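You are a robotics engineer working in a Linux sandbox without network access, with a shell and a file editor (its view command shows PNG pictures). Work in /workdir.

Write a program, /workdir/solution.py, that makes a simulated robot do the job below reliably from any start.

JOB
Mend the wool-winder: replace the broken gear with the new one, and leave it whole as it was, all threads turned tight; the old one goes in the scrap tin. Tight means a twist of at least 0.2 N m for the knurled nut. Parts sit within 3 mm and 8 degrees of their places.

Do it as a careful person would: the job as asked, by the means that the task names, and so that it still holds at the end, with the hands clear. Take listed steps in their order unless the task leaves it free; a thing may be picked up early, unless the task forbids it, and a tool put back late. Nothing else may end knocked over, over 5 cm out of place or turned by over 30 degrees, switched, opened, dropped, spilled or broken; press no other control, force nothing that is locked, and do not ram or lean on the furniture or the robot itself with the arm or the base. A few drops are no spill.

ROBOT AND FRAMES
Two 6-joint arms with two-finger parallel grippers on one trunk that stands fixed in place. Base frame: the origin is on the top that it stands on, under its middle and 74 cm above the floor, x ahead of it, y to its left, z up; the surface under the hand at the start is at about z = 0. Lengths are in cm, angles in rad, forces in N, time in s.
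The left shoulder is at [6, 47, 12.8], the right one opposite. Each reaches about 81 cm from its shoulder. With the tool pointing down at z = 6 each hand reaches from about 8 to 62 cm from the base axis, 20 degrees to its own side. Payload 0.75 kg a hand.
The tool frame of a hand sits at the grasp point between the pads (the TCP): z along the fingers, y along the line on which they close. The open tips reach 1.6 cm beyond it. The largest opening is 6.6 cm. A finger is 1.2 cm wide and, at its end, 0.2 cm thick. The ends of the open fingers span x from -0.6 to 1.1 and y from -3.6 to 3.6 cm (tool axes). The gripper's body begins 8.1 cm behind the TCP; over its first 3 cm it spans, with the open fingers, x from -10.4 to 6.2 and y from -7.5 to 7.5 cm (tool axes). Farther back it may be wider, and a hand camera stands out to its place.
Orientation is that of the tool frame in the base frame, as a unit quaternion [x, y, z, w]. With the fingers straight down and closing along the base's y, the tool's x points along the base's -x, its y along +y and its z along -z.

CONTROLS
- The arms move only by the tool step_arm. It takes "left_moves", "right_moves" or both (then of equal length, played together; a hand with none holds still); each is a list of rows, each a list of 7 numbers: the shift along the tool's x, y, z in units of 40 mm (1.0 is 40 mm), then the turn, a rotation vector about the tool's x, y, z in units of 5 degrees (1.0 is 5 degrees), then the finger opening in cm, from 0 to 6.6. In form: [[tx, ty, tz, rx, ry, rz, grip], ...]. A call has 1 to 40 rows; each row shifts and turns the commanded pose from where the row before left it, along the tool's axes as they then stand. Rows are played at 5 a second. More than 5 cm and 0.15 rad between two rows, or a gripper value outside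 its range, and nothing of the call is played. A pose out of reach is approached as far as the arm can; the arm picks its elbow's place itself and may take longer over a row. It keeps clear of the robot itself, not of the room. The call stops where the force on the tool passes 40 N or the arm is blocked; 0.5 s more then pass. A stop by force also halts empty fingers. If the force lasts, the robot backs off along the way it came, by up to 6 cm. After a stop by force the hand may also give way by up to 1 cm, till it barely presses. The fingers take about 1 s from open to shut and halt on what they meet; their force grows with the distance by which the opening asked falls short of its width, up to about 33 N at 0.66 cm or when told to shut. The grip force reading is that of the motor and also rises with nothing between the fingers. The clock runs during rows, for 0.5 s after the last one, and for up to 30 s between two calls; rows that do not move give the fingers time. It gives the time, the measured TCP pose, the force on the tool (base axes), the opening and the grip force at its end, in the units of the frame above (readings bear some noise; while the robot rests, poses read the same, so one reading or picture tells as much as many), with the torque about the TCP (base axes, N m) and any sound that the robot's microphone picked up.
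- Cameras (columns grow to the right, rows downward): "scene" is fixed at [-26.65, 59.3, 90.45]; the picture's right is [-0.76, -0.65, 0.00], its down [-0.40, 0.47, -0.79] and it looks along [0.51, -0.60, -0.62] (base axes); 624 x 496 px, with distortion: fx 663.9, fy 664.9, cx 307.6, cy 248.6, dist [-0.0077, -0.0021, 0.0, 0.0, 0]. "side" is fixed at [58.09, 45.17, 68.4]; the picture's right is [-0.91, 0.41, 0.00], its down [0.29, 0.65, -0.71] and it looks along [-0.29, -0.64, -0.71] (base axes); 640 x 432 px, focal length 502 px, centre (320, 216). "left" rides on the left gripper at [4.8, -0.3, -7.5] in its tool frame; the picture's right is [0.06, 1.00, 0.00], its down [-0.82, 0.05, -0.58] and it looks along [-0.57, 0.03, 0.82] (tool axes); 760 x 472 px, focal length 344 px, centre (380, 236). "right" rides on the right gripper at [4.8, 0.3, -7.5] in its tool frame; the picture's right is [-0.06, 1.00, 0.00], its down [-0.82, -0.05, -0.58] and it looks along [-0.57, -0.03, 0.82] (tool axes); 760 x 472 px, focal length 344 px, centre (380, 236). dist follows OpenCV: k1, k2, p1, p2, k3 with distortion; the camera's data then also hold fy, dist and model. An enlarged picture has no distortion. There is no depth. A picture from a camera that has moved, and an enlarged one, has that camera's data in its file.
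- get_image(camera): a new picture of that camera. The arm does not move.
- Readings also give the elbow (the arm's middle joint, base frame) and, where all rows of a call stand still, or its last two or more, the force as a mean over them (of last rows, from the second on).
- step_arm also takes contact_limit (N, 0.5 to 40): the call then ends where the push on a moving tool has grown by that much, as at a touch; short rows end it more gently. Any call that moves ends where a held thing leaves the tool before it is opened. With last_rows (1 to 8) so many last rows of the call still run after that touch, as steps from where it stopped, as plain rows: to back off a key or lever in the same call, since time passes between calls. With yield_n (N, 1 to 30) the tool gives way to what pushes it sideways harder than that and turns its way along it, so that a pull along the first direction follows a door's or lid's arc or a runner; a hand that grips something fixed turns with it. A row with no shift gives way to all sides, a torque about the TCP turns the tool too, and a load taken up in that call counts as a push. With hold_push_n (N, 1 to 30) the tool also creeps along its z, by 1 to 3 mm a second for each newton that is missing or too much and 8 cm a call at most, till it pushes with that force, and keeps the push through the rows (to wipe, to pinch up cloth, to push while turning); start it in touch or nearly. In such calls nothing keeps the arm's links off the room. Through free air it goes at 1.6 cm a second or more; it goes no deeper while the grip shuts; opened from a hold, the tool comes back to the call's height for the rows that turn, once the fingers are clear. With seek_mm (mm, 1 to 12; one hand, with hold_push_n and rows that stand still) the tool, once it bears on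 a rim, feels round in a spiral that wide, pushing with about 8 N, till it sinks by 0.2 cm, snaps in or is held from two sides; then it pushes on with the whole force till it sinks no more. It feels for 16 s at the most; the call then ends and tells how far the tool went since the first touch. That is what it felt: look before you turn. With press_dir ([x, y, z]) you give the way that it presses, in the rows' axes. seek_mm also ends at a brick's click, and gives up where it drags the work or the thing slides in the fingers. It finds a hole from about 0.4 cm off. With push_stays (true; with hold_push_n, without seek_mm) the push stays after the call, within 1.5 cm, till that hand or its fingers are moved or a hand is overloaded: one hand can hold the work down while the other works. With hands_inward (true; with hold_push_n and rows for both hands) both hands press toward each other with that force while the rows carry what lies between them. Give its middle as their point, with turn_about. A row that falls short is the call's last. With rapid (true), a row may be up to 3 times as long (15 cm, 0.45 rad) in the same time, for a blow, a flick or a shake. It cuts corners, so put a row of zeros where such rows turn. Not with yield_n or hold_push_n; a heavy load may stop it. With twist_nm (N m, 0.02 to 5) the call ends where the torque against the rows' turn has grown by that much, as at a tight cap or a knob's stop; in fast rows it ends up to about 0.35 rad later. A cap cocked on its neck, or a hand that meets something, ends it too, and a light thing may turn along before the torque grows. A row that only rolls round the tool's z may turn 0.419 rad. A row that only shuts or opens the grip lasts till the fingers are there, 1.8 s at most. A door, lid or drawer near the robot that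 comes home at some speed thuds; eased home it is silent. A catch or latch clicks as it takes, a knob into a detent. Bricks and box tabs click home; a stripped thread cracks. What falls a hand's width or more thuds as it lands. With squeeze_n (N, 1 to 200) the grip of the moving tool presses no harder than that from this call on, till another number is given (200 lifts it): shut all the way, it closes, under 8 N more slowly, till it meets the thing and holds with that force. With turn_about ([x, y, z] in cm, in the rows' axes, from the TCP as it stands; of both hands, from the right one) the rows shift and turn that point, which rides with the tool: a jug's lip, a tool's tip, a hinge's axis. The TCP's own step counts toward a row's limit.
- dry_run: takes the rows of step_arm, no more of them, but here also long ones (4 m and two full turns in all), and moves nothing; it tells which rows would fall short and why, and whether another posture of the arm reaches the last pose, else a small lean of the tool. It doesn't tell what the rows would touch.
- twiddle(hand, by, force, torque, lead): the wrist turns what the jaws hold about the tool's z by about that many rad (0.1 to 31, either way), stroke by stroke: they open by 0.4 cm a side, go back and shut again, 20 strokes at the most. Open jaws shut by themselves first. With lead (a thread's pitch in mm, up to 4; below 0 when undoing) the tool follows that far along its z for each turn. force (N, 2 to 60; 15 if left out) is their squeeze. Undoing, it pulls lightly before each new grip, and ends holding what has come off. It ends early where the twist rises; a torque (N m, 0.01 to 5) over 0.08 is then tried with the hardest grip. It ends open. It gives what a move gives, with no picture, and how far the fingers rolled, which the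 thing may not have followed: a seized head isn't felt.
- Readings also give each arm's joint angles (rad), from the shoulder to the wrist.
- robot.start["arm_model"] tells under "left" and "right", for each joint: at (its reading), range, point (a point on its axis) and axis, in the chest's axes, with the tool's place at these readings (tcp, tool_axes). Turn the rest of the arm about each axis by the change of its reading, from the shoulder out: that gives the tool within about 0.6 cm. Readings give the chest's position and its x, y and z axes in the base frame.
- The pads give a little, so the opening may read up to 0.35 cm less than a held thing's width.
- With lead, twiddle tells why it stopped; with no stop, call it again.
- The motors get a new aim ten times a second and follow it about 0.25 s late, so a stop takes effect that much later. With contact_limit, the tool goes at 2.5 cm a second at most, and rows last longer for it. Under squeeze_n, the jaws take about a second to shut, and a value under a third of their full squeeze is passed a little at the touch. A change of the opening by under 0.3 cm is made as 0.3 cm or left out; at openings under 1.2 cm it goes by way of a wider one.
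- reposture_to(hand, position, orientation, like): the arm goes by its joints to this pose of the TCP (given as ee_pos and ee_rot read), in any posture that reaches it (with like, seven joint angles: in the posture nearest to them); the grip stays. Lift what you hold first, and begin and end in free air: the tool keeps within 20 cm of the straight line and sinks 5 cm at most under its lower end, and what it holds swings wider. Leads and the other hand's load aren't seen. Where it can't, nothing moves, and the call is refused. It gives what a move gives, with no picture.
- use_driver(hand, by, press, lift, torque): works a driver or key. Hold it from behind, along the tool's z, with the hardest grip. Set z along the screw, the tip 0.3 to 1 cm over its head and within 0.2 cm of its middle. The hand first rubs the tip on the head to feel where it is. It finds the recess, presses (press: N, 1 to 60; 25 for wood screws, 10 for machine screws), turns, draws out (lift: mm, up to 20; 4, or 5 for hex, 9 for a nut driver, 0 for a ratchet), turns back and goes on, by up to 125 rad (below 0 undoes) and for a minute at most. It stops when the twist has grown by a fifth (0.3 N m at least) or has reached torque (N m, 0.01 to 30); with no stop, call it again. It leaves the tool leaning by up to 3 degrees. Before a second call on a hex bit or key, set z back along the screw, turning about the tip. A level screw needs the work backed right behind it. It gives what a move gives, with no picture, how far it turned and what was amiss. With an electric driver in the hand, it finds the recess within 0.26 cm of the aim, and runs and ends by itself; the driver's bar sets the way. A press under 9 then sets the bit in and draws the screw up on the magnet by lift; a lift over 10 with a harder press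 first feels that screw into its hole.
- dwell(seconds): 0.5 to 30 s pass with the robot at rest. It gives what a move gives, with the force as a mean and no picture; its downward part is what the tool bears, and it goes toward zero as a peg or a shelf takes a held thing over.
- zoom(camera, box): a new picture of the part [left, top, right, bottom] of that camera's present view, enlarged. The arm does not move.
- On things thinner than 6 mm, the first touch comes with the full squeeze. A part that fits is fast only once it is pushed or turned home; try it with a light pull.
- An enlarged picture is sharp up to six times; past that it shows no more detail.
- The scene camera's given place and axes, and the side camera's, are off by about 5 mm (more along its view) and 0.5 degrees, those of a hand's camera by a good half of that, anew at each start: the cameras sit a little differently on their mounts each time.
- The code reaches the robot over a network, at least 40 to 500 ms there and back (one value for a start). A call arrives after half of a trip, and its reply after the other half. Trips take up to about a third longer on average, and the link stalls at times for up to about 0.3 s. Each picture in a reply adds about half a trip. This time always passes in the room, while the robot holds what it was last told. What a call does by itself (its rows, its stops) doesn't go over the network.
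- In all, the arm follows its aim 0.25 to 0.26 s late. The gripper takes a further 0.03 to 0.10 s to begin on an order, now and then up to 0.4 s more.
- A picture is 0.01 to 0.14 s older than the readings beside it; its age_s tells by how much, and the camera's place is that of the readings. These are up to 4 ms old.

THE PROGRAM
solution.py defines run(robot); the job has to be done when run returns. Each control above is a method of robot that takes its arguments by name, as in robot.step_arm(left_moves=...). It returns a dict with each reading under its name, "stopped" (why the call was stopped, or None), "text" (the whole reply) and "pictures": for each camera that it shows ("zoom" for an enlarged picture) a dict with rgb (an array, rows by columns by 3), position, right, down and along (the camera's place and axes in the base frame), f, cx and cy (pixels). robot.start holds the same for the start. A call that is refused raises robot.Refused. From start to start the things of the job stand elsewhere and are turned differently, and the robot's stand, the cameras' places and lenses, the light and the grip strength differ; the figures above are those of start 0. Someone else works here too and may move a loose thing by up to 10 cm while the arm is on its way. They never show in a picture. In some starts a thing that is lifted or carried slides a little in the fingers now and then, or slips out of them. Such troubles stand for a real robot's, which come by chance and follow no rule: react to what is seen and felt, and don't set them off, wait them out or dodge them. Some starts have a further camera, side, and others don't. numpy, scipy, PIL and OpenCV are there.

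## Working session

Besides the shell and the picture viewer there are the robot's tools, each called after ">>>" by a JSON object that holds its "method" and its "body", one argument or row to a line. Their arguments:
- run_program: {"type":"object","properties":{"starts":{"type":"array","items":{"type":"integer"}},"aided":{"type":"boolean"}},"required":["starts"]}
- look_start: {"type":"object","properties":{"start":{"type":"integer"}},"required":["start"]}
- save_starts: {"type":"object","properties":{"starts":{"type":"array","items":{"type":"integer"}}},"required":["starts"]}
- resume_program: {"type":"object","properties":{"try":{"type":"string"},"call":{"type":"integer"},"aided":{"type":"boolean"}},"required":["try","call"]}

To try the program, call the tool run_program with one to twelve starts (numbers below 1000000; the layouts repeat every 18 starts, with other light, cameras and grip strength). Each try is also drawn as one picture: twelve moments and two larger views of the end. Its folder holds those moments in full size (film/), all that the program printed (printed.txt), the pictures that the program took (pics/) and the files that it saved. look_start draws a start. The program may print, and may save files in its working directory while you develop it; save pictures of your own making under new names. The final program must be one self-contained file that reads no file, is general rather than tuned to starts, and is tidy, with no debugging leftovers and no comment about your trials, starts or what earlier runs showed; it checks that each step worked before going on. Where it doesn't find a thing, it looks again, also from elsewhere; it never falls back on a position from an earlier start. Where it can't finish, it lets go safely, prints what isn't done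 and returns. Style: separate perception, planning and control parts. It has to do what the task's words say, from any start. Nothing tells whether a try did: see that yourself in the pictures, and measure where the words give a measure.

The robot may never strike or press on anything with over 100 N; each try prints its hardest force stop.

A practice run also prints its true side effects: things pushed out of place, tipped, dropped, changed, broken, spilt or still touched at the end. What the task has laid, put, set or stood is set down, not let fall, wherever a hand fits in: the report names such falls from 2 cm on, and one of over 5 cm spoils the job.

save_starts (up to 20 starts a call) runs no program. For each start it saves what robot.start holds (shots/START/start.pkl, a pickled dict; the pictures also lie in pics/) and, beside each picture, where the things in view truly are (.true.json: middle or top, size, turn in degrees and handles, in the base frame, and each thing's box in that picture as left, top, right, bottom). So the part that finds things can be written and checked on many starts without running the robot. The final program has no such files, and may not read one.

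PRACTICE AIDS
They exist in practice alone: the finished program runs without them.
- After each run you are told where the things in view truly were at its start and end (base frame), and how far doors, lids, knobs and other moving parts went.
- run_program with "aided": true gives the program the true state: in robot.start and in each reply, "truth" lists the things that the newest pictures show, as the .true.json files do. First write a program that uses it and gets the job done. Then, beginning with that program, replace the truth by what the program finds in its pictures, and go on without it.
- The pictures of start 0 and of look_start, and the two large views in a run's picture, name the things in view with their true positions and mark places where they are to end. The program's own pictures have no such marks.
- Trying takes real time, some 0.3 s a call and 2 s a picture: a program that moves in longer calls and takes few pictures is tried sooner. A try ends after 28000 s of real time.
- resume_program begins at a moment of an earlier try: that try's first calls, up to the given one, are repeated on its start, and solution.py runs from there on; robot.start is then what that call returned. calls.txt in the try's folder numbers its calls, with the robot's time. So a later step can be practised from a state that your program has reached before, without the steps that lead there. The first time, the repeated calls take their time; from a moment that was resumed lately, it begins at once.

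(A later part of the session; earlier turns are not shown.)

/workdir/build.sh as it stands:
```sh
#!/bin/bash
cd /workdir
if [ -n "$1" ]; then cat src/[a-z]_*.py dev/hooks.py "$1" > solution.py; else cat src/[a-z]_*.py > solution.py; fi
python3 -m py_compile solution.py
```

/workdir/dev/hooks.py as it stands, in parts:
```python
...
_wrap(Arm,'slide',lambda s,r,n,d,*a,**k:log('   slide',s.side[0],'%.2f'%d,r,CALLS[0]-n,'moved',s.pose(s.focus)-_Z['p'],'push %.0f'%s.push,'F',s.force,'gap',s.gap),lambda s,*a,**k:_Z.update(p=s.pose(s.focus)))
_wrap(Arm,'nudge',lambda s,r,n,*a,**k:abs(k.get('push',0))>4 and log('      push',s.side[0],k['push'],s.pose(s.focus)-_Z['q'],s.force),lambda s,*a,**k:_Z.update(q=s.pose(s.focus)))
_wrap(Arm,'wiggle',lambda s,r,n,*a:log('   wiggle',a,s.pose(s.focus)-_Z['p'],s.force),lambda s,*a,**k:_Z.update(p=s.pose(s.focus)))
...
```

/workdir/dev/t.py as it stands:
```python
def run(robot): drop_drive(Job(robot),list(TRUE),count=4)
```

>>> {"method": "run_program", "body": {
  "starts": [0,1,2,3,4,5,7,9,10,11,12,13],
  "aided": true
}}

```text
start 0: the program ran to its end; ended at 42 s after 21 calls; force stops 0; side effects: none; picture: runs/028_start0/film.png
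truly, at the start (base frame, cm): winder base middle [34.2, -11.8, 3.5], turned -91.0 degrees; large gear middle [34.3, -4.7, 5.3], turned -91.0 degrees; small gear middle [34.1, -15.0, 5.3], turned -91.0 degrees; new gear middle [31.7, -32.5, 1.5], turned -31.0 degrees; bridge plate middle [34.2, -11.9, 4.6], turned -91.0 degrees; yarn guide middle [34.0, -24.1, 7.3], turned -91.0 degrees; winding cone middle [34.1, -15.0, 11.2], turned -91.0 degrees; knurled nut middle [34.3, 0.2, 5.6], turned -91.0 degrees; knurled nut middle [34.1, -19.9, 5.6], turned -91.0 degrees; push-on crank middle [34.3, -2.7, 8.5], turned -91.0 degrees; push-on turntable middle [34.1, -15.0, 8.7], turned -91.0 degrees; broken gear middle [34.3, -10.7, 3.3], turned -80.0 degrees; scrap tin top [42.6, 14.0, 1.3], turned -87.0 degrees; scrap tin middle [42.6, 14.0, 2.3], turned -87.0 degrees; winder board middle [43.3, -8.5, 1.7], turned -87.0 degrees; winder leaflet middle [59.1, -7.7, 14.2], turned -87.0 degrees
truly, at the end (base frame, cm): winder base middle [34.2, -11.8, 3.5], turned -91.0 degrees; large gear middle [34.3, -4.7, 5.3], turned -91.0 degrees; small gear middle [34.1, -15.0, 5.3], turned -91.0 degrees; new gear middle [31.7, -32.5, 1.5], turned -31.0 degrees; bridge plate middle [34.2, -11.9, 4.6], turned -91.0 degrees; yarn guide middle [34.0, -24.1, 7.3], turned -91.0 degrees; winding cone middle [34.1, -15.0, 11.2], turned -91.0 degrees; knurled nut middle [34.3, 0.2, 5.6], turned -91.0 degrees; knurled nut middle [34.1, -19.9, 5.6], turned -91.0 degrees; push-on crank middle [34.3, -2.7, 8.5], turned -91.0 degrees; push-on turntable middle [34.1, -15.0, 8.7], turned -91.0 degrees; broken gear middle [34.3, -10.7, 3.3], turned -80.0 degrees; scrap tin top [42.6, 14.0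, 1.3], turned -87.0 degrees; winder board middle [43.3, -8.5, 1.7], turned -87.0 degrees; small t-shirt middle [31.1, 43.9, 3.2], its own corners (two of the hem, then the upper outer ends) [[23.2, 43.5, 0.1], [30.4, 44.3, 0.1], [36.0, 34.1, 0.1], [25.6, 51.6, 0.1]], the middle of its top edge [39.5, 41.7, 0.5], 20% lying open; winder leaflet middle [59.1, -7.7, 14.2], turned -87.0 degrees
calls 21 ValueError('The truth value of an array with more than one element is ambiguous. Use a.any() or a.all()')

start 1: the program ran to its end; ended at 39 s after 19 calls; force stops 0; side effects: none; picture: runs/028_start1/film.png
truly, at the start (base frame, cm): winder base middle [29.1, -19.7, 3.5], turned -89.0 degrees; large gear middle [29.0, -12.6, 5.3], turned -89.0 degrees; small gear middle [29.1, -22.9, 5.3], turned -89.0 degrees; new gear middle [35.0, -40.2, 1.5], turned 16.0 degrees; bridge plate middle [29.1, -19.8, 4.6], turned -89.0 degrees; yarn guide middle [29.2, -32.0, 7.3], turned -89.0 degrees; winding cone middle [29.1, -22.9, 11.2], turned -89.0 degrees; knurled nut middle [28.9, -7.7, 5.6], turned -89.0 degrees; knurled nut middle [29.2, -27.8, 5.6], turned -89.0 degrees; push-on crank middle [29.0, -10.6, 8.5], turned -89.0 degrees; push-on turntable middle [29.1, -22.9, 8.7], turned -89.0 degrees; broken gear middle [29.2, -18.6, 3.3], turned -78.0 degrees; scrap tin top [42.9, 6.5, 1.3], turned -86.0 degrees; small t-shirt middle [31.1, 33.9, 3.2], its own corners (two of the hem, then the upper outer ends) [[23.2, 33.5, 0.1], [30.4, 34.3, 0.1], [36.0, 24.1, 0.1], [25.6, 41.6, 0.1]], the middle of its top edge [39.5, 31.7, 0.5], 20% lying open; folded t-shirt middle [59.9, 40.5, 3.7], turned -89.0 degrees; folded t-shirt middle [59.8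, 39.6, 1.6], turned -91.0 degrees
truly, at the end (base frame, cm): winder base middle [29.1, -19.7, 3.5], turned -89.0 degrees; large gear middle [29.0, -12.6, 5.3], turned -89.0 degrees; small gear middle [29.1, -22.9, 5.3], turned -89.0 degrees; new gear middle [35.0, -40.2, 1.5], turned 16.0 degrees; bridge plate middle [29.1, -19.8, 4.6], turned -89.0 degrees; yarn guide middle [29.2, -32.0, 7.3], turned -89.0 degrees; winding cone middle [29.1, -22.9, 11.2], turned -89.0 degrees; knurled nut middle [28.9, -7.7, 5.6], turned -89.0 degrees; knurled nut middle [29.2, -27.8, 5.6], turned -89.0 degrees; push-on crank middle [29.0, -10.6, 8.5], turned -89.0 degrees; push-on turntable middle [29.1, -22.9, 8.7], turned -89.0 degrees; broken gear middle [29.2, -18.6, 3.3], turned -78.0 degrees; scrap tin top [42.9, 6.5, 1.3], turned -86.0 degrees; small t-shirt middle [31.1, 33.9, 3.2], its own corners (two of the hem, then the upper outer ends) [[23.2, 33.5, 0.1], [30.4, 34.3, 0.1], [36.0, 24.1, 0.1], [25.6, 41.6, 0.1]], the middle of its top edge [39.5, 31.7, 0.5], 20% lying open; winder board middle [43.8, -16.0, 1.7], turned -86.0 degrees; winder leaflet middle [59.7, -15.0, 14.2], turned -86.0 degrees
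calls 19 ValueError('The truth value of an array with more than one element is ambiguous. Use a.any() or a.all()')

start 2: the program ran to its end; ended at 40 s after 23 calls; force stops 0; side effects: none; picture: runs/028_start2/film.png
truly, at the start (base frame, cm): winder base middle [30.3, 1.9, 3.5], turned -99.0 degrees; large gear middle [31.4, 8.9, 5.3], turned -99.0 degrees; small gear middle [29.8, -1.2, 5.3], turned -99.0 degrees; new gear middle [40.0, -30.9, 1.5], turned -116.0 degrees; bridge plate middle [30.3, 1.8, 4.6], turned -99.0 degrees; yarn guide middle [28.3, -10.3, 7.3], turned -99.0 degrees; winding cone middle [29.8, -1.2, 11.2], turned -99.0 degrees; knurled nut middle [32.2, 13.7, 5.6], turned -99.0 degrees; knurled nut middle [29.0, -6.1, 5.6], turned -99.0 degrees; push-on crank middle [31.7, 10.9, 8.5], turned -99.0 degrees; push-on turntable middle [29.8, -1.2, 8.7], turned -99.0 degrees; broken gear middle [30.5, 2.9, 3.3], turned -88.0 degrees; scrap tin top [47.3, 12.5, 1.3], turned -90.0 degrees; winder board middle [46.8, -10.0, 1.7], turned -90.0 degrees; scrap tin middle [47.3, 12.5, 2.3], turned -90.0 degrees; winder leaflet middle [62.7, -10.0, 14.2], turned -90.0 degrees
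truly, at the end (base frame, cm): winder base middle [30.3, 1.9, 3.5], turned -99.0 degrees; large gear middle [31.4, 8.9, 5.3], turned -99.0 degrees; small gear middle [29.8, -1.2, 5.3], turned -99.0 degrees; new gear middle [40.0, -30.9, 1.5], turned -116.0 degrees; bridge plate middle [30.3, 1.8, 4.6], turned -99.0 degrees; yarn guide middle [28.3, -10.3, 7.3], turned -99.0 degrees; winding cone middle [29.8, -1.2, 11.2], turned -99.0 degrees; knurled nut middle [32.2, 13.7, 5.6], turned -99.0 degrees; knurled nut middle [29.0, -6.1, 5.6], turned -99.0 degrees; push-on crank middle [31.7, 10.9, 8.5], turned -99.0 degrees; push-on turntable middle [29.8, -1.2, 8.7], turned -99.0 degrees; broken gear middle [30.5, 2.9, 3.3], turned -88.0 degrees; scrap tin top [47.3, 12.5, 1.3], turned -90.0 degrees; small t-shirt middle [31.1, 43.9, 3.2], its own corners (two of the hem, then the upper outer ends) [[23.2, 43.5, 0.1], [30.4, 44.3, 0.1], [36.0, 34.1, 0.1], [25.6, 51.6, 0.1]], the middle of its top edge [39.5, 41.7, 0.5], 20% lying open; winder board middle [46.8, -10.0, 1.7], turned -90.0 degrees; scrap tin middle [47.3, 12.5, 2.3], turned -90.0 degrees
calls 23 ValueError('The truth value of an array with more than one element is ambiguous. Use a.any() or a.all()')

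start 3: the program ran to its end; ended at 39 s after 23 calls; force stops 0; side effects: none; picture: runs/028_start3/film.png
truly, at the start (base frame, cm): winder base middle [26.2, 18.7, 3.5], turned -85.0 degrees; large gear middle [25.6, 25.7, 5.3], turned -85.0 degrees; small gear middle [26.4, 15.5, 5.3], turned -85.0 degrees; new gear middle [31.6, -12.0, 1.5], turned -142.0 degrees; bridge plate middle [26.2, 18.6, 4.6], turned -85.0 degrees; yarn guide middle [27.2, 6.4, 7.3], turned -85.0 degrees; winding cone middle [26.4, 15.5, 11.2], turned -85.0 degrees; knurled nut middle [25.2, 30.6, 5.6], turned -85.0 degrees; knurled nut middle [26.9, 10.6, 5.6], turned -85.0 degrees; push-on crank middle [25.4, 27.7, 8.5], turned -85.0 degrees; push-on turntable middle [26.4, 15.5, 8.7], turned -85.0 degrees; broken gear middle [26.2, 19.7, 3.3], turned -74.0 degrees; scrap tin top [41.3, 23.3, 1.3], turned -89.0 degrees; salon towel middle [29.1, -52.4, 3.1], its own corners [[24.0, -41.5, 0.3], [31.6, -53.4, 0.3], [25.6, -62.9, 0.3], [33.1, -44.4, 1.2]], 18% lying open; scrap tin middle [41.3, 23.3, 2.3], turned -89.0 degrees; small t-shirt middle [31.1, 53.9, 3.2], its own corners (two of the hem, then the upper outer ends) [[23.2, 53.5, 0.1], [30.4, 54.3, 0.1], [36.0, 44.1, 0.1], [25.6, 61.6, 0.1]], the middle of its top edge [39.5, 51.7, 0.5], 20% lying open
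truly, at the end (base frame, cm): winder base middle [26.2, 18.7, 3.5], turned -85.0 degrees; large gear middle [25.6, 25.7, 5.3], turned -85.0 degrees; small gear middle [26.4, 15.5, 5.3], turned -85.0 degrees; new gear middle [31.6, -12.0, 1.5], turned -142.0 degrees; bridge plate middle [26.2, 18.6, 4.6], turned -85.0 degrees; yarn guide middle [27.2, 6.4, 7.3], turned -85.0 degrees; winding cone middle [26.4, 15.5, 11.2], turned -85.0 degrees; knurled nut middle [25.2, 30.6, 5.6], turned -85.0 degrees; knurled nut middle [26.9, 10.6, 5.6], turned -85.0 degrees; push-on crank middle [25.4, 27.7, 8.5], turned -85.0 degrees; push-on turntable middle [26.4, 15.5, 8.7], turned -85.0 degrees; broken gear middle [26.2, 19.7, 3.3], turned -74.0 degrees; scrap tin top [41.3, 23.3, 1.3], turned -89.0 degrees; scrap tin middle [41.3, 23.3, 2.3], turned -89.0 degrees; salon towel middle [29.1, -52.4, 3.1], its own corners [[24.0, -41.5, 0.3], [31.6, -53.4, 0.3], [25.6, -62.9, 0.3], [33.1, -44.4, 1.2]], 18% lying open; winder board middle [41.1, 0.8, 1.7], turned -89.0 degrees
calls 23 ValueError('The truth value of an array with more than one element is ambiguous. Use a.any() or a.all()')

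start 4: the program ran to its end; ended at 41 s after 24 calls; force stops 0; side effects: none; picture: runs/028_start4/film.png
truly, at the start (base frame, cm): winder base middle [29.0, -11.8, 3.5], turned -99.0 degrees; large gear middle [30.1, -4.8, 5.3], turned -99.0 degrees; small gear middle [28.5, -15.0, 5.3], turned -99.0 degrees; new gear middle [28.7, -30.8, 1.5], turned -91.0 degrees; bridge plate middle [29.0, -11.9, 4.6], turned -99.0 degrees; yarn guide middle [27.2, -24.0, 7.3], turned -99.0 degrees; winding cone middle [28.5, -15.0, 11.2], turned -99.0 degrees; knurled nut middle [30.8, 0.0, 5.6], turned -99.0 degrees; knurled nut middle [27.8, -19.8, 5.6], turned -99.0 degrees; push-on crank middle [30.4, -2.8, 8.5], turned -99.0 degrees; push-on turntable middle [28.5, -15.0, 8.7], turned -99.0 degrees; broken gear middle [29.3, -10.8, 3.3], turned -87.0 degrees; scrap tin top [47.0, 13.9, 1.3], turned -91.0 degrees; scrap tin middle [47.0, 13.9, 2.3], turned -91.0 degrees; winder board middle [46.1, -8.6, 1.7], turned -91.0 degrees; winder leaflet middle [62.0, -8.9, 14.2], turned -91.0 degrees
truly, at the end (base frame, cm): winder base middle [29.0, -11.8, 3.5], turned -99.0 degrees; large gear middle [30.1, -4.8, 5.3], turned -99.0 degrees; small gear middle [28.5, -15.0, 5.3], turned -99.0 degrees; new gear middle [28.7, -30.8, 1.5], turned -91.0 degrees; bridge plate middle [29.0, -11.9, 4.6], turned -99.0 degrees; yarn guide middle [27.2, -24.0, 7.3], turned -99.0 degrees; winding cone middle [28.5, -15.0, 11.2], turned -99.0 degrees; knurled nut middle [30.8, 0.0, 5.6], turned -99.0 degrees; knurled nut middle [27.8, -19.8, 5.6], turned -99.0 degrees; push-on crank middle [30.4, -2.8, 8.5], turned -99.0 degrees; push-on turntable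 middle [28.5, -15.0, 8.7], turned -99.0 degrees; broken gear middle [29.3, -10.8, 3.3], turned -87.0 degrees; scrap tin top [47.0, 13.9, 1.3], turned -91.0 degrees; small t-shirt middle [31.1, 43.9, 3.2], its own corners (two of the hem, then the upper outer ends) [[23.2, 43.5, 0.1], [30.4, 44.3, 0.1], [36.0, 34.1, 0.1], [25.6, 51.6, 0.1]], the middle of its top edge [39.5, 41.7, 0.5], 20% lying open; winder board middle [46.1, -8.6, 1.7], turned -91.0 degrees; winder leaflet middle [62.0, -8.9, 14.2], turned -91.0 degrees
calls 24 ValueError('The truth value of an array with more than one element is ambiguous. Use a.any() or a.all()')

start 5: the program ran to its end; ended at 37 s after 21 calls; force stops 0; side effects: none; picture: runs/028_start5/film.png
truly, at the start (base frame, cm): winder base middle [34.0, -12.8, 3.5], turned -74.0 degrees; large gear middle [32.0, -6.0, 5.3], turned -74.0 degrees; small gear middle [34.9, -15.9, 5.3], turned -74.0 degrees; new gear middle [19.9, -17.4, 1.3], turned 121.0 degrees; bridge plate middle [34.1, -12.9, 4.6], turned -74.0 degrees; yarn guide middle [37.5, -24.6, 7.3], turned -74.0 degrees; winding cone middle [34.9, -15.9, 11.2], turned -74.0 degrees; knurled nut middle [30.6, -1.3, 5.6], turned -74.0 degrees; knurled nut middle [36.3, -20.6, 5.6], turned -74.0 degrees; push-on crank middle [31.5, -4.1, 8.5], turned -74.0 degrees; push-on turntable middle [34.9, -15.9, 8.7], turned -74.0 degrees; broken gear middle [33.8, -11.8, 3.3], turned -62.0 degrees; scrap tin top [47.3, 12.5, 1.3], turned -90.0 degrees; scrap tin middle [47.3, 12.5, 2.3], turned -90.0 degrees; winder board middle [46.8, -10.0, 1.7], turned -90.0 degrees; salon towel middle [29.1, -62.4, 3.1], its own corners [[24.0, -51.5, 0.3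], [31.6, -63.4, 0.3], [25.6, -72.9, 0.3], [33.1, -54.4, 1.2]], 18% lying open
truly, at the end (base frame, cm): winder base middle [34.0, -12.8, 3.5], turned -74.0 degrees; large gear middle [32.0, -6.0, 5.3], turned -74.0 degrees; small gear middle [34.9, -15.9, 5.3], turned -74.0 degrees; new gear middle [19.9, -17.4, 1.3], turned 121.0 degrees; bridge plate middle [34.1, -12.9, 4.6], turned -74.0 degrees; yarn guide middle [37.5, -24.6, 7.3], turned -74.0 degrees; winding cone middle [34.9, -15.9, 11.2], turned -74.0 degrees; knurled nut middle [30.6, -1.3, 5.6], turned -74.0 degrees; knurled nut middle [36.3, -20.6, 5.6], turned -74.0 degrees; push-on crank middle [31.5, -4.1, 8.5], turned -74.0 degrees; push-on turntable middle [34.9, -15.9, 8.7], turned -74.0 degrees; broken gear middle [33.8, -11.8, 3.3], turned -62.0 degrees; scrap tin top [47.3, 12.5, 1.3], turned -90.0 degrees; small t-shirt middle [31.1, 43.9, 3.2], its own corners (two of the hem, then the upper outer ends) [[23.2, 43.5, 0.1], [30.4, 44.3, 0.1], [36.0, 34.1, 0.1], [25.6, 51.6, 0.1]], the middle of its top edge [39.5, 41.7, 0.5], 20% lying open; winder board middle [46.8, -10.0, 1.7], turned -90.0 degrees; winder leaflet middle [62.7, -10.0, 14.2], turned -90.0 degrees
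calls 21 ValueError('The truth value of an array with more than one element is ambiguous. Use a.any() or a.all()')

start 7: the program ran to its end; ended at 41 s after 20 calls; force stops 0; side effects: none; picture: runs/028_start7/film.png
truly, at the start (base frame, cm): winder base middle [30.5, -12.4, 3.5], turned -94.0 degrees; large gear middle [31.0, -5.3, 5.3], turned -94.0 degrees; small gear middle [30.2, -15.5, 5.3], turned -94.0 degrees; new gear middle [42.4, -16.2, 1.5], turned -3.0 degrees; bridge plate middle [30.5, -12.5, 4.6], turned -94.0 degrees; yarn guide middle [29.5, -24.6, 7.3], turned -94.0 degrees; winding cone middle [30.2, -15.5, 11.2], turned -94.0 degrees; knurled nut middle [31.4, -0.4, 5.6], turned -94.0 degrees; knurled nut middle [29.8, -20.4, 5.6], turned -94.0 degrees; push-on crank middle [31.2, -3.3, 8.5], turned -94.0 degrees; push-on turntable middle [30.2, -15.5, 8.7], turned -94.0 degrees; broken gear middle [30.6, -11.3, 3.3], turned -83.0 degrees; scrap tin top [47.1, 10.1, 1.3], turned -91.0 degrees; scrap tin middle [47.1, 10.1, 2.3], turned -91.0 degrees; winder board middle [46.4, -12.4, 1.7], turned -91.0 degrees; winder leaflet middle [62.3, -12.6, 14.2], turned -91.0 degrees
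truly, at the end (base frame, cm): winder base middle [30.5, -12.4, 3.5], turned -94.0 degrees; large gear middle [31.0, -5.3, 5.3], turned -94.0 degrees; small gear middle [30.2, -15.5, 5.3], turned -94.0 degrees; new gear middle [42.4, -16.2, 1.5], turned -3.0 degrees; bridge plate middle [30.5, -12.5, 4.6], turned -94.0 degrees; yarn guide middle [29.5, -24.6, 7.3], turned -94.0 degrees; winding cone middle [30.2, -15.5, 11.2], turned -94.0 degrees; knurled nut middle [31.4, -0.4, 5.6], turned -94.0 degrees; knurled nut middle [29.8, -20.4, 5.6], turned -94.0 degrees; push-on crank middle [31.2, -3.3, 8.5], turned -94.0 degrees; push-on turntable middle [30.2, -15.5, 8.7], turned -94.0 degrees; broken gear middle [30.6, -11.3, 3.3], turned -83.0 degrees; scrap tin top [47.1, 10.1, 1.3], turned -91.0 degrees; small t-shirt middle [31.1, 38.9, 3.2], its own corners (two of the hem, then the upper outer ends) [[23.2, 38.5, 0.1], [30.4, 39.3, 0.1], [36.0, 29.1, 0.1], [25.6, 46.6, 0.1]], the middle of its top edge [39.5, 36.7, 0.5], 20% lying open; winder board middle [46.4, -12.4, 1.7], turned -91.0 degrees; winder leaflet middle [62.3, -12.6, 14.2], turned -91.0 degrees
calls 20 ValueError('The truth value of an array with more than one element is ambiguous. Use a.any() or a.all()')

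start 9: the program ran to its end; ended at 43 s after 22 calls; force stops 0; side effects: none; picture: runs/028_start9/film.png
truly, at the start (base frame, cm): winder base middle [29.4, -2.3, 3.5], turned -79.0 degrees; large gear middle [28.1, 4.7, 5.3], turned -79.0 degrees; small gear middle [30.0, -5.4, 5.3], turned -79.0 degrees; new gear middle [26.5, -22.9, 1.5], turned 27.0 degrees; bridge plate middle [29.4, -2.4, 4.6], turned -79.0 degrees; yarn guide middle [31.7, -14.4, 7.3], turned -79.0 degrees; winding cone middle [30.0, -5.4, 11.2], turned -79.0 degrees; knurled nut middle [27.2, 9.5, 5.6], turned -79.0 degrees; knurled nut middle [30.9, -10.3, 5.6], turned -79.0 degrees; push-on crank middle [27.7, 6.6, 8.5], turned -79.0 degrees; push-on turntable middle [30.0, -5.4, 8.7], turned -79.0 degrees; broken gear middle [29.3, -1.2, 3.3], turned -68.0 degrees; scrap tin top [46.3, 15.2, 1.3], turned -93.0 degrees; winder board middle [44.7, -7.2, 1.7], turned -93.0 degrees; scrap tin middle [46.3, 15.2, 2.3], turned -93.0 degrees; winder leaflet middle [60.6, -8.0, 14.2], turned -93.0 degrees
truly, at the end (base frame, cm): winder base middle [29.4, -2.3, 3.5], turned -79.0 degrees; large gear middle [28.1, 4.7, 5.3], turned -79.0 degrees; small gear middle [30.0, -5.4, 5.3], turned -79.0 degrees; new gear middle [26.5, -22.9, 1.5], turned 27.0 degrees; bridge plate middle [29.4, -2.4, 4.6], turned -79.0 degrees; yarn guide middle [31.7, -14.4, 7.3], turned -79.0 degrees; winding cone middle [30.0, -5.4, 11.2], turned -79.0 degrees; knurled nut middle [27.2, 9.5, 5.6], turned -79.0 degrees; knurled nut middle [30.9, -10.3, 5.6], turned -79.0 degrees; push-on crank middle [27.7, 6.6, 8.5], turned -79.0 degrees; push-on turntable middle [30.0,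 -5.4, 8.7], turned -79.0 degrees; broken gear middle [29.3, -1.2, 3.3], turned -68.0 degrees; scrap tin top [46.3, 15.2, 1.3], turned -93.0 degrees; small t-shirt middle [31.1, 43.9, 3.2], its own corners (two of the hem, then the upper outer ends) [[23.2, 43.5, 0.1], [30.4, 44.3, 0.1], [36.0, 34.1, 0.1], [25.6, 51.6, 0.1]], the middle of its top edge [39.5, 41.7, 0.5], 20% lying open; winder board middle [44.7, -7.2, 1.7], turned -93.0 degrees; scrap tin middle [46.3, 15.2, 2.3], turned -93.0 degrees
calls 22 ValueError('The truth value of an array with more than one element is ambiguous. Use a.any() or a.all()')

start 10: the program ran to its end; ended at 35 s after 21 calls; force stops 0; side effects: none; picture: runs/028_start10/film.png
truly, at the start (base frame, cm): winder base middle [30.3, -0.5, 3.5], turned -95.0 degrees; large gear middle [30.9, 6.6, 5.3], turned -95.0 degrees; small gear middle [30.0, -3.6, 5.3], turned -95.0 degrees; new gear middle [33.2, -25.3, 1.5], turned 43.0 degrees; bridge plate middle [30.3, -0.6, 4.6], turned -95.0 degrees; yarn guide middle [29.2, -12.7, 7.3], turned -95.0 degrees; winding cone middle [30.0, -3.6, 11.2], turned -95.0 degrees; knurled nut middle [31.4, 11.5, 5.6], turned -95.0 degrees; knurled nut middle [29.6, -8.5, 5.6], turned -95.0 degrees; push-on crank middle [31.1, 8.6, 8.5], turned -95.0 degrees; push-on turntable middle [30.0, -3.6, 8.7], turned -95.0 degrees; broken gear middle [30.5, 0.6, 3.3], turned -84.0 degrees; scrap tin top [47.3, 7.5, 1.3], turned -90.0 degrees; scrap tin middle [47.3, 7.5, 2.3], turned -90.0 degrees; winder board middle [46.8, -15.0, 1.7], turned -90.0 degrees; small t-shirt middle [31.1, 38.9, 3.2], its own corners (two of the hem, then the upper outer ends) [[23.2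, 38.5, 0.1], [30.4, 39.3, 0.1], [36.0, 29.1, 0.1], [25.6, 46.6, 0.1]], the middle of its top edge [39.5, 36.7, 0.5], 20% lying open
truly, at the end (base frame, cm): winder base middle [30.3, -0.5, 3.5], turned -95.0 degrees; large gear middle [30.9, 6.6, 5.3], turned -95.0 degrees; small gear middle [30.0, -3.6, 5.3], turned -95.0 degrees; new gear middle [33.2, -25.3, 1.5], turned 43.0 degrees; bridge plate middle [30.3, -0.6, 4.6], turned -95.0 degrees; yarn guide middle [29.2, -12.7, 7.3], turned -95.0 degrees; winding cone middle [30.0, -3.6, 11.2], turned -95.0 degrees; knurled nut middle [31.4, 11.5, 5.6], turned -95.0 degrees; knurled nut middle [29.6, -8.5, 5.6], turned -95.0 degrees; push-on crank middle [31.1, 8.6, 8.5], turned -95.0 degrees; push-on turntable middle [30.0, -3.6, 8.7], turned -95.0 degrees; broken gear middle [30.5, 0.6, 3.3], turned -84.0 degrees; scrap tin top [47.3, 7.5, 1.3], turned -90.0 degrees; small t-shirt middle [31.1, 38.9, 3.2], its own corners (two of the hem, then the upper outer ends) [[23.2, 38.5, 0.1], [30.4, 39.3, 0.1], [36.0, 29.1, 0.1], [25.6, 46.6, 0.1]], the middle of its top edge [39.5, 36.7, 0.5], 20% lying open; scrap tin middle [47.3, 7.5, 2.3], turned -90.0 degrees; winder board middle [46.8, -15.0, 1.7], turned -90.0 degrees
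calls 21 ValueError('The truth value of an array with more than one element is ambiguous. Use a.any() or a.all()')

start 11: the program ran to its end; ended at 35 s after 22 calls; force stops 0; side effects: none; picture: runs/028_start11/film.png
truly, at the start (base frame, cm): winder base middle [26.2, -6.7, 3.5], turned -88.0 degrees; large gear middle [26.0, 0.4, 5.3], turned -88.0 degrees; small gear middle [26.3, -9.8, 5.3], turned -88.0 degrees; new gear middle [37.4, -11.0, 1.5], turned -167.0 degrees; bridge plate middle [26.2, -6.8, 4.6], turned -88.0 degrees; yarn guide middle [26.5, -18.9, 7.3], turned -88.0 degrees; winding cone middle [26.3, -9.8, 11.2], turned -88.0 degrees; knurled nut middle [25.8, 5.3, 5.6], turned -88.0 degrees; knurled nut middle [26.4, -14.8, 5.6], turned -88.0 degrees; push-on crank middle [25.9, 2.4, 8.5], turned -88.0 degrees; push-on turntable middle [26.3, -9.8, 8.7], turned -88.0 degrees; broken gear middle [26.2, -5.6, 3.3], turned -77.0 degrees; scrap tin top [45.3, 17.7, 1.3], turned -90.0 degrees; scrap tin middle [45.3, 17.7, 2.3], turned -90.0 degrees; winder board middle [44.9, -4.8, 1.7], turned -90.0 degrees; winder leaflet middle [60.8, -4.7, 14.2], turned -90.0 degrees
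truly, at the end (base frame, cm): winder base middle [26.2, -6.7, 3.5], turned -88.0 degrees; large gear middle [26.0, 0.4, 5.3], turned -88.0 degrees; small gear middle [26.3, -9.8, 5.3], turned -88.0 degrees; new gear middle [37.4, -11.0, 1.5], turned -167.0 degrees; bridge plate middle [26.2, -6.8, 4.6], turned -88.0 degrees; yarn guide middle [26.5, -18.9, 7.3], turned -88.0 degrees; winding cone middle [26.3, -9.8, 11.2], turned -88.0 degrees; knurled nut middle [25.8, 5.3, 5.6], turned -88.0 degrees; knurled nut middle [26.4, -14.8, 5.6], turned -88.0 degrees; push-on crank middle [25.9, 2.4, 8.5], turned -88.0 degrees; push-on turntable middle [26.3, -9.8, 8.7], turned -88.0 degrees; broken gear middle [26.2, -5.6, 3.3], turned -77.0 degrees; scrap tin top [45.3, 17.7, 1.3], turned -90.0 degrees; small t-shirt middle [31.1, 43.9, 3.2], its own corners (two of the hem, then the upper outer ends) [[23.2, 43.5, 0.1], [30.4, 44.3, 0.1], [36.0, 34.1, 0.1], [25.6, 51.6, 0.1]], the middle of its top edge [39.5, 41.7, 0.5], 20% lying open; winder board middle [44.9, -4.8, 1.7], turned -90.0 degrees; scrap tin middle [45.3, 17.7, 2.3], turned -90.0 degrees
calls 22 ValueError('The truth value of an array with more than one element is ambiguous. Use a.any() or a.all()')

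start 12: the program ran to its end; ended at 42 s after 19 calls; force stops 0; side effects: none; picture: runs/028_start12/film.png
truly, at the start (base frame, cm): winder base middle [29.9, -3.2, 3.5], turned -84.0 degrees; large gear middle [29.2, 3.9, 5.3], turned -84.0 degrees; small gear middle [30.2, -6.4, 5.3], turned -84.0 degrees; new gear middle [37.4, -24.5, 1.5], turned 130.0 degrees; bridge plate middle [29.9, -3.3, 4.6], turned -84.0 degrees; yarn guide middle [31.1, -15.4, 7.3], turned -84.0 degrees; winding cone middle [30.2, -6.4, 11.2], turned -84.0 degrees; knurled nut middle [28.8, 8.8, 5.6], turned -84.0 degrees; knurled nut middle [30.7, -11.3, 5.6], turned -84.0 degrees; push-on crank middle [29.0, 5.9, 8.5], turned -84.0 degrees; push-on turntable middle [30.2, -6.4, 8.7], turned -84.0 degrees; broken gear middle [29.9, -2.1, 3.3], turned -73.0 degrees; scrap tin top [45.1, 18.8, 1.3], turned -88.0 degrees; scrap tin middle [45.1, 18.8, 2.3], turned -88.0 degrees; winder board middle [45.3, -3.7, 1.7], turned -88.0 degrees; winder leaflet middle [61.2, -3.2, 14.2], turned -88.0 degrees
truly, at the end (base frame, cm): winder base middle [29.9, -3.2, 3.5], turned -84.0 degrees; large gear middle [29.2, 3.9, 5.3], turned -84.0 degrees; small gear middle [30.2, -6.4, 5.3], turned -84.0 degrees; new gear middle [37.4, -24.5, 1.5], turned 130.0 degrees; bridge plate middle [29.9, -3.3, 4.6], turned -84.0 degrees; yarn guide middle [31.1, -15.4, 7.3], turned -84.0 degrees; winding cone middle [30.2, -6.4, 11.2], turned -84.0 degrees; knurled nut middle [28.8, 8.8, 5.6], turned -84.0 degrees; knurled nut middle [30.7, -11.3, 5.6], turned -84.0 degrees; push-on crank middle [29.0, 5.9, 8.5], turned -84.0 degrees; push-on turntable middle [30.2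, -6.4, 8.7], turned -84.0 degrees; broken gear middle [29.9, -2.1, 3.3], turned -73.0 degrees; scrap tin top [45.1, 18.8, 1.3], turned -88.0 degrees; winder board middle [45.3, -3.7, 1.7], turned -88.0 degrees; small t-shirt middle [31.1, 48.9, 3.2], its own corners (two of the hem, then the upper outer ends) [[23.2, 48.5, 0.1], [30.4, 49.3, 0.1], [36.0, 39.1, 0.1], [25.6, 56.6, 0.1]], the middle of its top edge [39.5, 46.7, 0.5], 20% lying open; winder leaflet middle [61.2, -3.2, 14.2], turned -88.0 degrees
calls 19 ValueError('The truth value of an array with more than one element is ambiguous. Use a.any() or a.all()')

start 13: the program ran to its end; ended at 42 s after 21 calls; force stops 0; side effects: none; picture: runs/028_start13/film.png
truly, at the start (base frame, cm): winder base middle [29.4, -1.2, 3.5], turned -79.0 degrees; large gear middle [28.1, 5.7, 5.3], turned -79.0 degrees; small gear middle [30.0, -4.4, 5.3], turned -79.0 degrees; new gear middle [38.2, -22.1, 1.5], turned 1.0 degrees; bridge plate middle [29.4, -1.3, 4.6], turned -79.0 degrees; yarn guide middle [31.7, -13.3, 7.3], turned -79.0 degrees; winding cone middle [30.0, -4.4, 11.2], turned -79.0 degrees; knurled nut middle [27.2, 10.6, 5.6], turned -79.0 degrees; knurled nut middle [30.9, -9.2, 5.6], turned -79.0 degrees; push-on crank middle [27.7, 7.7, 8.5], turned -79.0 degrees; push-on turntable middle [30.0, -4.4, 8.7], turned -79.0 degrees; broken gear middle [29.3, -0.2, 3.3], turned -68.0 degrees; scrap tin top [44.7, 18.3, 1.3], turned -88.0 degrees; winder board middle [44.9, -4.2, 1.7], turned -88.0 degrees; scrap tin middle [44.7, 18.3, 2.3], turned -88.0 degrees; winder leaflet middle [60.8, -3.7, 14.2], turned -88.0 degrees
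truly, at the end (base frame, cm): winder base middle [29.4, -1.2, 3.5], turned -79.0 degrees; large gear middle [28.1, 5.7, 5.3], turned -79.0 degrees; small gear middle [30.0, -4.4, 5.3], turned -79.0 degrees; new gear middle [38.2, -22.1, 1.5], turned 1.0 degrees; bridge plate middle [29.4, -1.3, 4.6], turned -79.0 degrees; yarn guide middle [31.7, -13.3, 7.3], turned -79.0 degrees; winding cone middle [30.0, -4.4, 11.2], turned -79.0 degrees; knurled nut middle [27.2, 10.6, 5.6], turned -79.0 degrees; knurled nut middle [30.9, -9.2, 5.6], turned -79.0 degrees; push-on crank middle [27.7, 7.7, 8.5], turned -79.0 degrees; push-on turntable middle [30.0, -4.4, 8.7], turned -79.0 degrees; broken gear middle [29.3, -0.2, 3.3], turned -68.0 degrees; scrap tin top [44.7, 18.3, 1.3], turned -88.0 degrees; winder board middle [44.9, -4.2, 1.7], turned -88.0 degrees; small t-shirt middle [31.1, 48.9, 3.2], its own corners (two of the hem, then the upper outer ends) [[23.2, 48.5, 0.1], [30.4, 49.3, 0.1], [36.0, 39.1, 0.1], [25.6, 56.6, 0.1]], the middle of its top edge [39.5, 46.7, 0.5], 20% lying open; scrap tin middle [44.7, 18.3, 2.3], turned -88.0 degrees
calls 21 ValueError('The truth value of an array with more than one element is ambiguous. Use a.any() or a.all()')
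```

```bash
cd /workdir; tail -8 runs/028_start0/log.txt | cut -c1-200; sed -i "s/abs(k.get('push',0))>4 and log('      push',s.side\[0\],k\['push'\]/s.push>4 and log('      push',s.side[0],'%.0f'%s.push/" dev/hooks.py; grep -h "FOUND\|tumbled\|locate new" runs/028_start{0,5,7}/log.txt | cut -c1-190; echo "def run(robot): drop_drive(Job(robot),list(TRUE),count=2)" > dev/t.py; ./build.sh dev/t.py
```

```text
  File "solution.py", line 2357, in g
    if after: after(self,r,n,*a,**k)
              ~~~~~^^^^^^^^^^^^^^^^^
  File "solution.py", line 2390, in <lambda>
    _wrap(Arm,'nudge',lambda s,r,n,*a,**k:abs(k.get('push',0))>4 and log('      push',s.side[0],k['push'],s.pose(s.focus)-_Z['q'],s.force),lambda s,*a,**k:_Z.update(q=s.pose(s.focus)))
                                          ^^^^^^^^^^^^^^^^^^^^^^^^^^^^^^^^^^^^^^^^^^^^^^^^^^^^^^^^^^^^^^^^^^^^^^^^^^^^^^^^^^^^^^^^^^^^^^^^
ValueError: The truth value of an array with more than one element is ambiguous. Use a.any() or a.all()

#12    locate new gear 0.88 [0.97/84] [ 31.87 -31.67   1.12] est-true [-0.12 -0.01  0.24] true_in_W [20.74 -2.1   1.5 ] yaw 3/60 tilt 0/0
#14    locate new gear 0.85 [0.93/81] [ 31.88 -31.73   1.1 ] est-true [-0.06 -0.    0.22] true_in_W [20.74 -2.1   1.5 ] yaw 3/60 tilt 0/0
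#14    tumbled new gear 0.89 [ 31.85 -31.75   1.18] est-true [-0.04 -0.02  0.3 ] true_in_W [20.74 -2.1   1.5 ] yaw -22/60 tilt 1/0 cpu 7
#14   FOUND new gear board [ 31.88 -31.73   1.1 ] lean 0
#12    locate new gear 0.86 [0.94/82] [ 21.66 -16.91   0.85] est-true [-0.7  -0.32  0.15] true_in_W [  0.45 -14.82   1.3 ] yaw -17/-165 tilt 0/15
#12    tumbled new gear 0.87 [ 21.95 -16.95   1.  ] est-true [-0.63 -0.2   0.28] true_in_W [  0.45 -14.82   1.3 ] yaw -106/-165 tilt 16/15 cpu 8
#14    locate new gear 0.87 [0.76/66 0.78/78 0.21/21 0.18/ [ 22.02 -16.91   0.8 ] est-true [-0.64 -0.11  0.09] true_in_W [  0.45 -14.82   1.3 ] yaw -17/-165 tilt 13/15
#14    tumbled new gear 0.88 [ 22.04 -16.95   0.91] est-true [-0.61 -0.12  0.19] true_in_W [  0.45 -14.82   1.3 ] yaw -129/-165 tilt 16/15 cpu 9
#14   FOUND new gear astray [ 22.02 -16.91   0.8 ] lean 13
#12    locate new gear 0.87 [0.97/309 0.95/83] [ 42.99 -17.44   0.95] est-true [ 0.35 -0.19  0.04] true_in_W [ 2.89 12.15  1.5 ] yaw 4/91 tilt 0/0
#12    tumbled new gear 0.89 [ 42.96 -17.46   1.04] est-true [ 0.37 -0.21  0.12] true_in_W [ 2.89 12.15  1.5 ] yaw 95/91 tilt 1/0 cpu 9
#14    locate new gear 0.82 [0.93/256 0.91/79] [ 42.95 -17.41   0.89] est-true [ 0.32 -0.23 -0.02] true_in_W [ 2.89 12.15  1.5 ] yaw 4/91 tilt 0/0
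#14    tumbled new gear 0.87 [ 42.94 -17.42   0.91] est-true [ 0.33 -0.24 -0.  ] true_in_W [ 2.89 12.15  1.5 ] yaw 72/91 tilt 0/0 cpu 10
#14   FOUND new gear astray [ 42.95 -17.41   0.89] lean 0
```

>>> {"method": "run_program", "body": {
  "starts": [0],
  "aided": true
}}

```text
start 0: the program ran to its end; ended at 371 s after 220 calls; force stops 0; side effects: none; picture: runs/029_start0/film.png
truly, at the start (base frame, cm): winder base middle [34.2, -11.8, 3.5], turned -91.0 degrees; large gear middle [34.3, -4.7, 5.3], turned -91.0 degrees; small gear middle [34.1, -15.0, 5.3], turned -91.0 degrees; new gear middle [31.7, -32.5, 1.5], turned -31.0 degrees; bridge plate middle [34.2, -11.9, 4.6], turned -91.0 degrees; yarn guide middle [34.0, -24.1, 7.3], turned -91.0 degrees; winding cone middle [34.1, -15.0, 11.2], turned -91.0 degrees; knurled nut middle [34.3, 0.2, 5.6], turned -91.0 degrees; knurled nut middle [34.1, -19.9, 5.6], turned -91.0 degrees; push-on crank middle [34.3, -2.7, 8.5], turned -91.0 degrees; push-on turntable middle [34.1, -15.0, 8.7], turned -91.0 degrees; broken gear middle [34.3, -10.7, 3.3], turned -80.0 degrees; scrap tin top [42.6, 14.0, 1.3], turned -87.0 degrees; scrap tin middle [42.6, 14.0, 2.3], turned -87.0 degrees; winder board middle [43.3, -8.5, 1.7], turned -87.0 degrees; winder leaflet middle [59.1, -7.7, 14.2], turned -87.0 degrees
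truly, at the end (base frame, cm): winder base middle [34.2, -11.8, 3.5], turned -91.0 degrees; large gear middle [34.3, -4.7, 5.3], turned -91.0 degrees; small gear middle [34.1, -15.0, 5.3], turned -92.0 degrees; new gear middle [31.7, -32.5, 1.5], turned -31.0 degrees; bridge plate middle [34.2, -11.9, 4.6], turned -91.0 degrees; yarn guide middle [45.4, -28.4, 5.6], turned 0.0 degrees; winding cone middle [41.3, -36.9, 4.4], turned -91.0 degrees; knurled nut middle [34.3, 0.2, 5.6], turned -91.0 degrees; knurled nut middle [34.1, -19.9, 5.6], turned -91.0 degrees; push-on crank middle [34.3, -2.7, 8.5], turned -91.0 degrees; push-on turntable middle [34.1, -15.0, 8.7], turned -92.0 degrees; broken gear middle [34.3, -10.7, 3.3], turned -80.0 degrees; scrap tin top [42.6, 14.0, 1.3], turned -87.0 degrees; small t-shirt middle [31.1, 43.9, 3.2], its own corners (two of the hem, then the upper outer ends) [[23.2, 43.5, 0.1], [30.4, 44.3, 0.1], [36.0, 34.1, 0.1], [25.6, 51.6, 0.1]], the middle of its top edge [39.5, 41.7, 0.5], 20% lying open; winder board middle [43.3, -8.5, 1.7], turned -87.0 degrees; winder leaflet middle [59.1, -7.7, 14.2], turned -87.0 degrees
calls 220 cone:1 guide:1
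```

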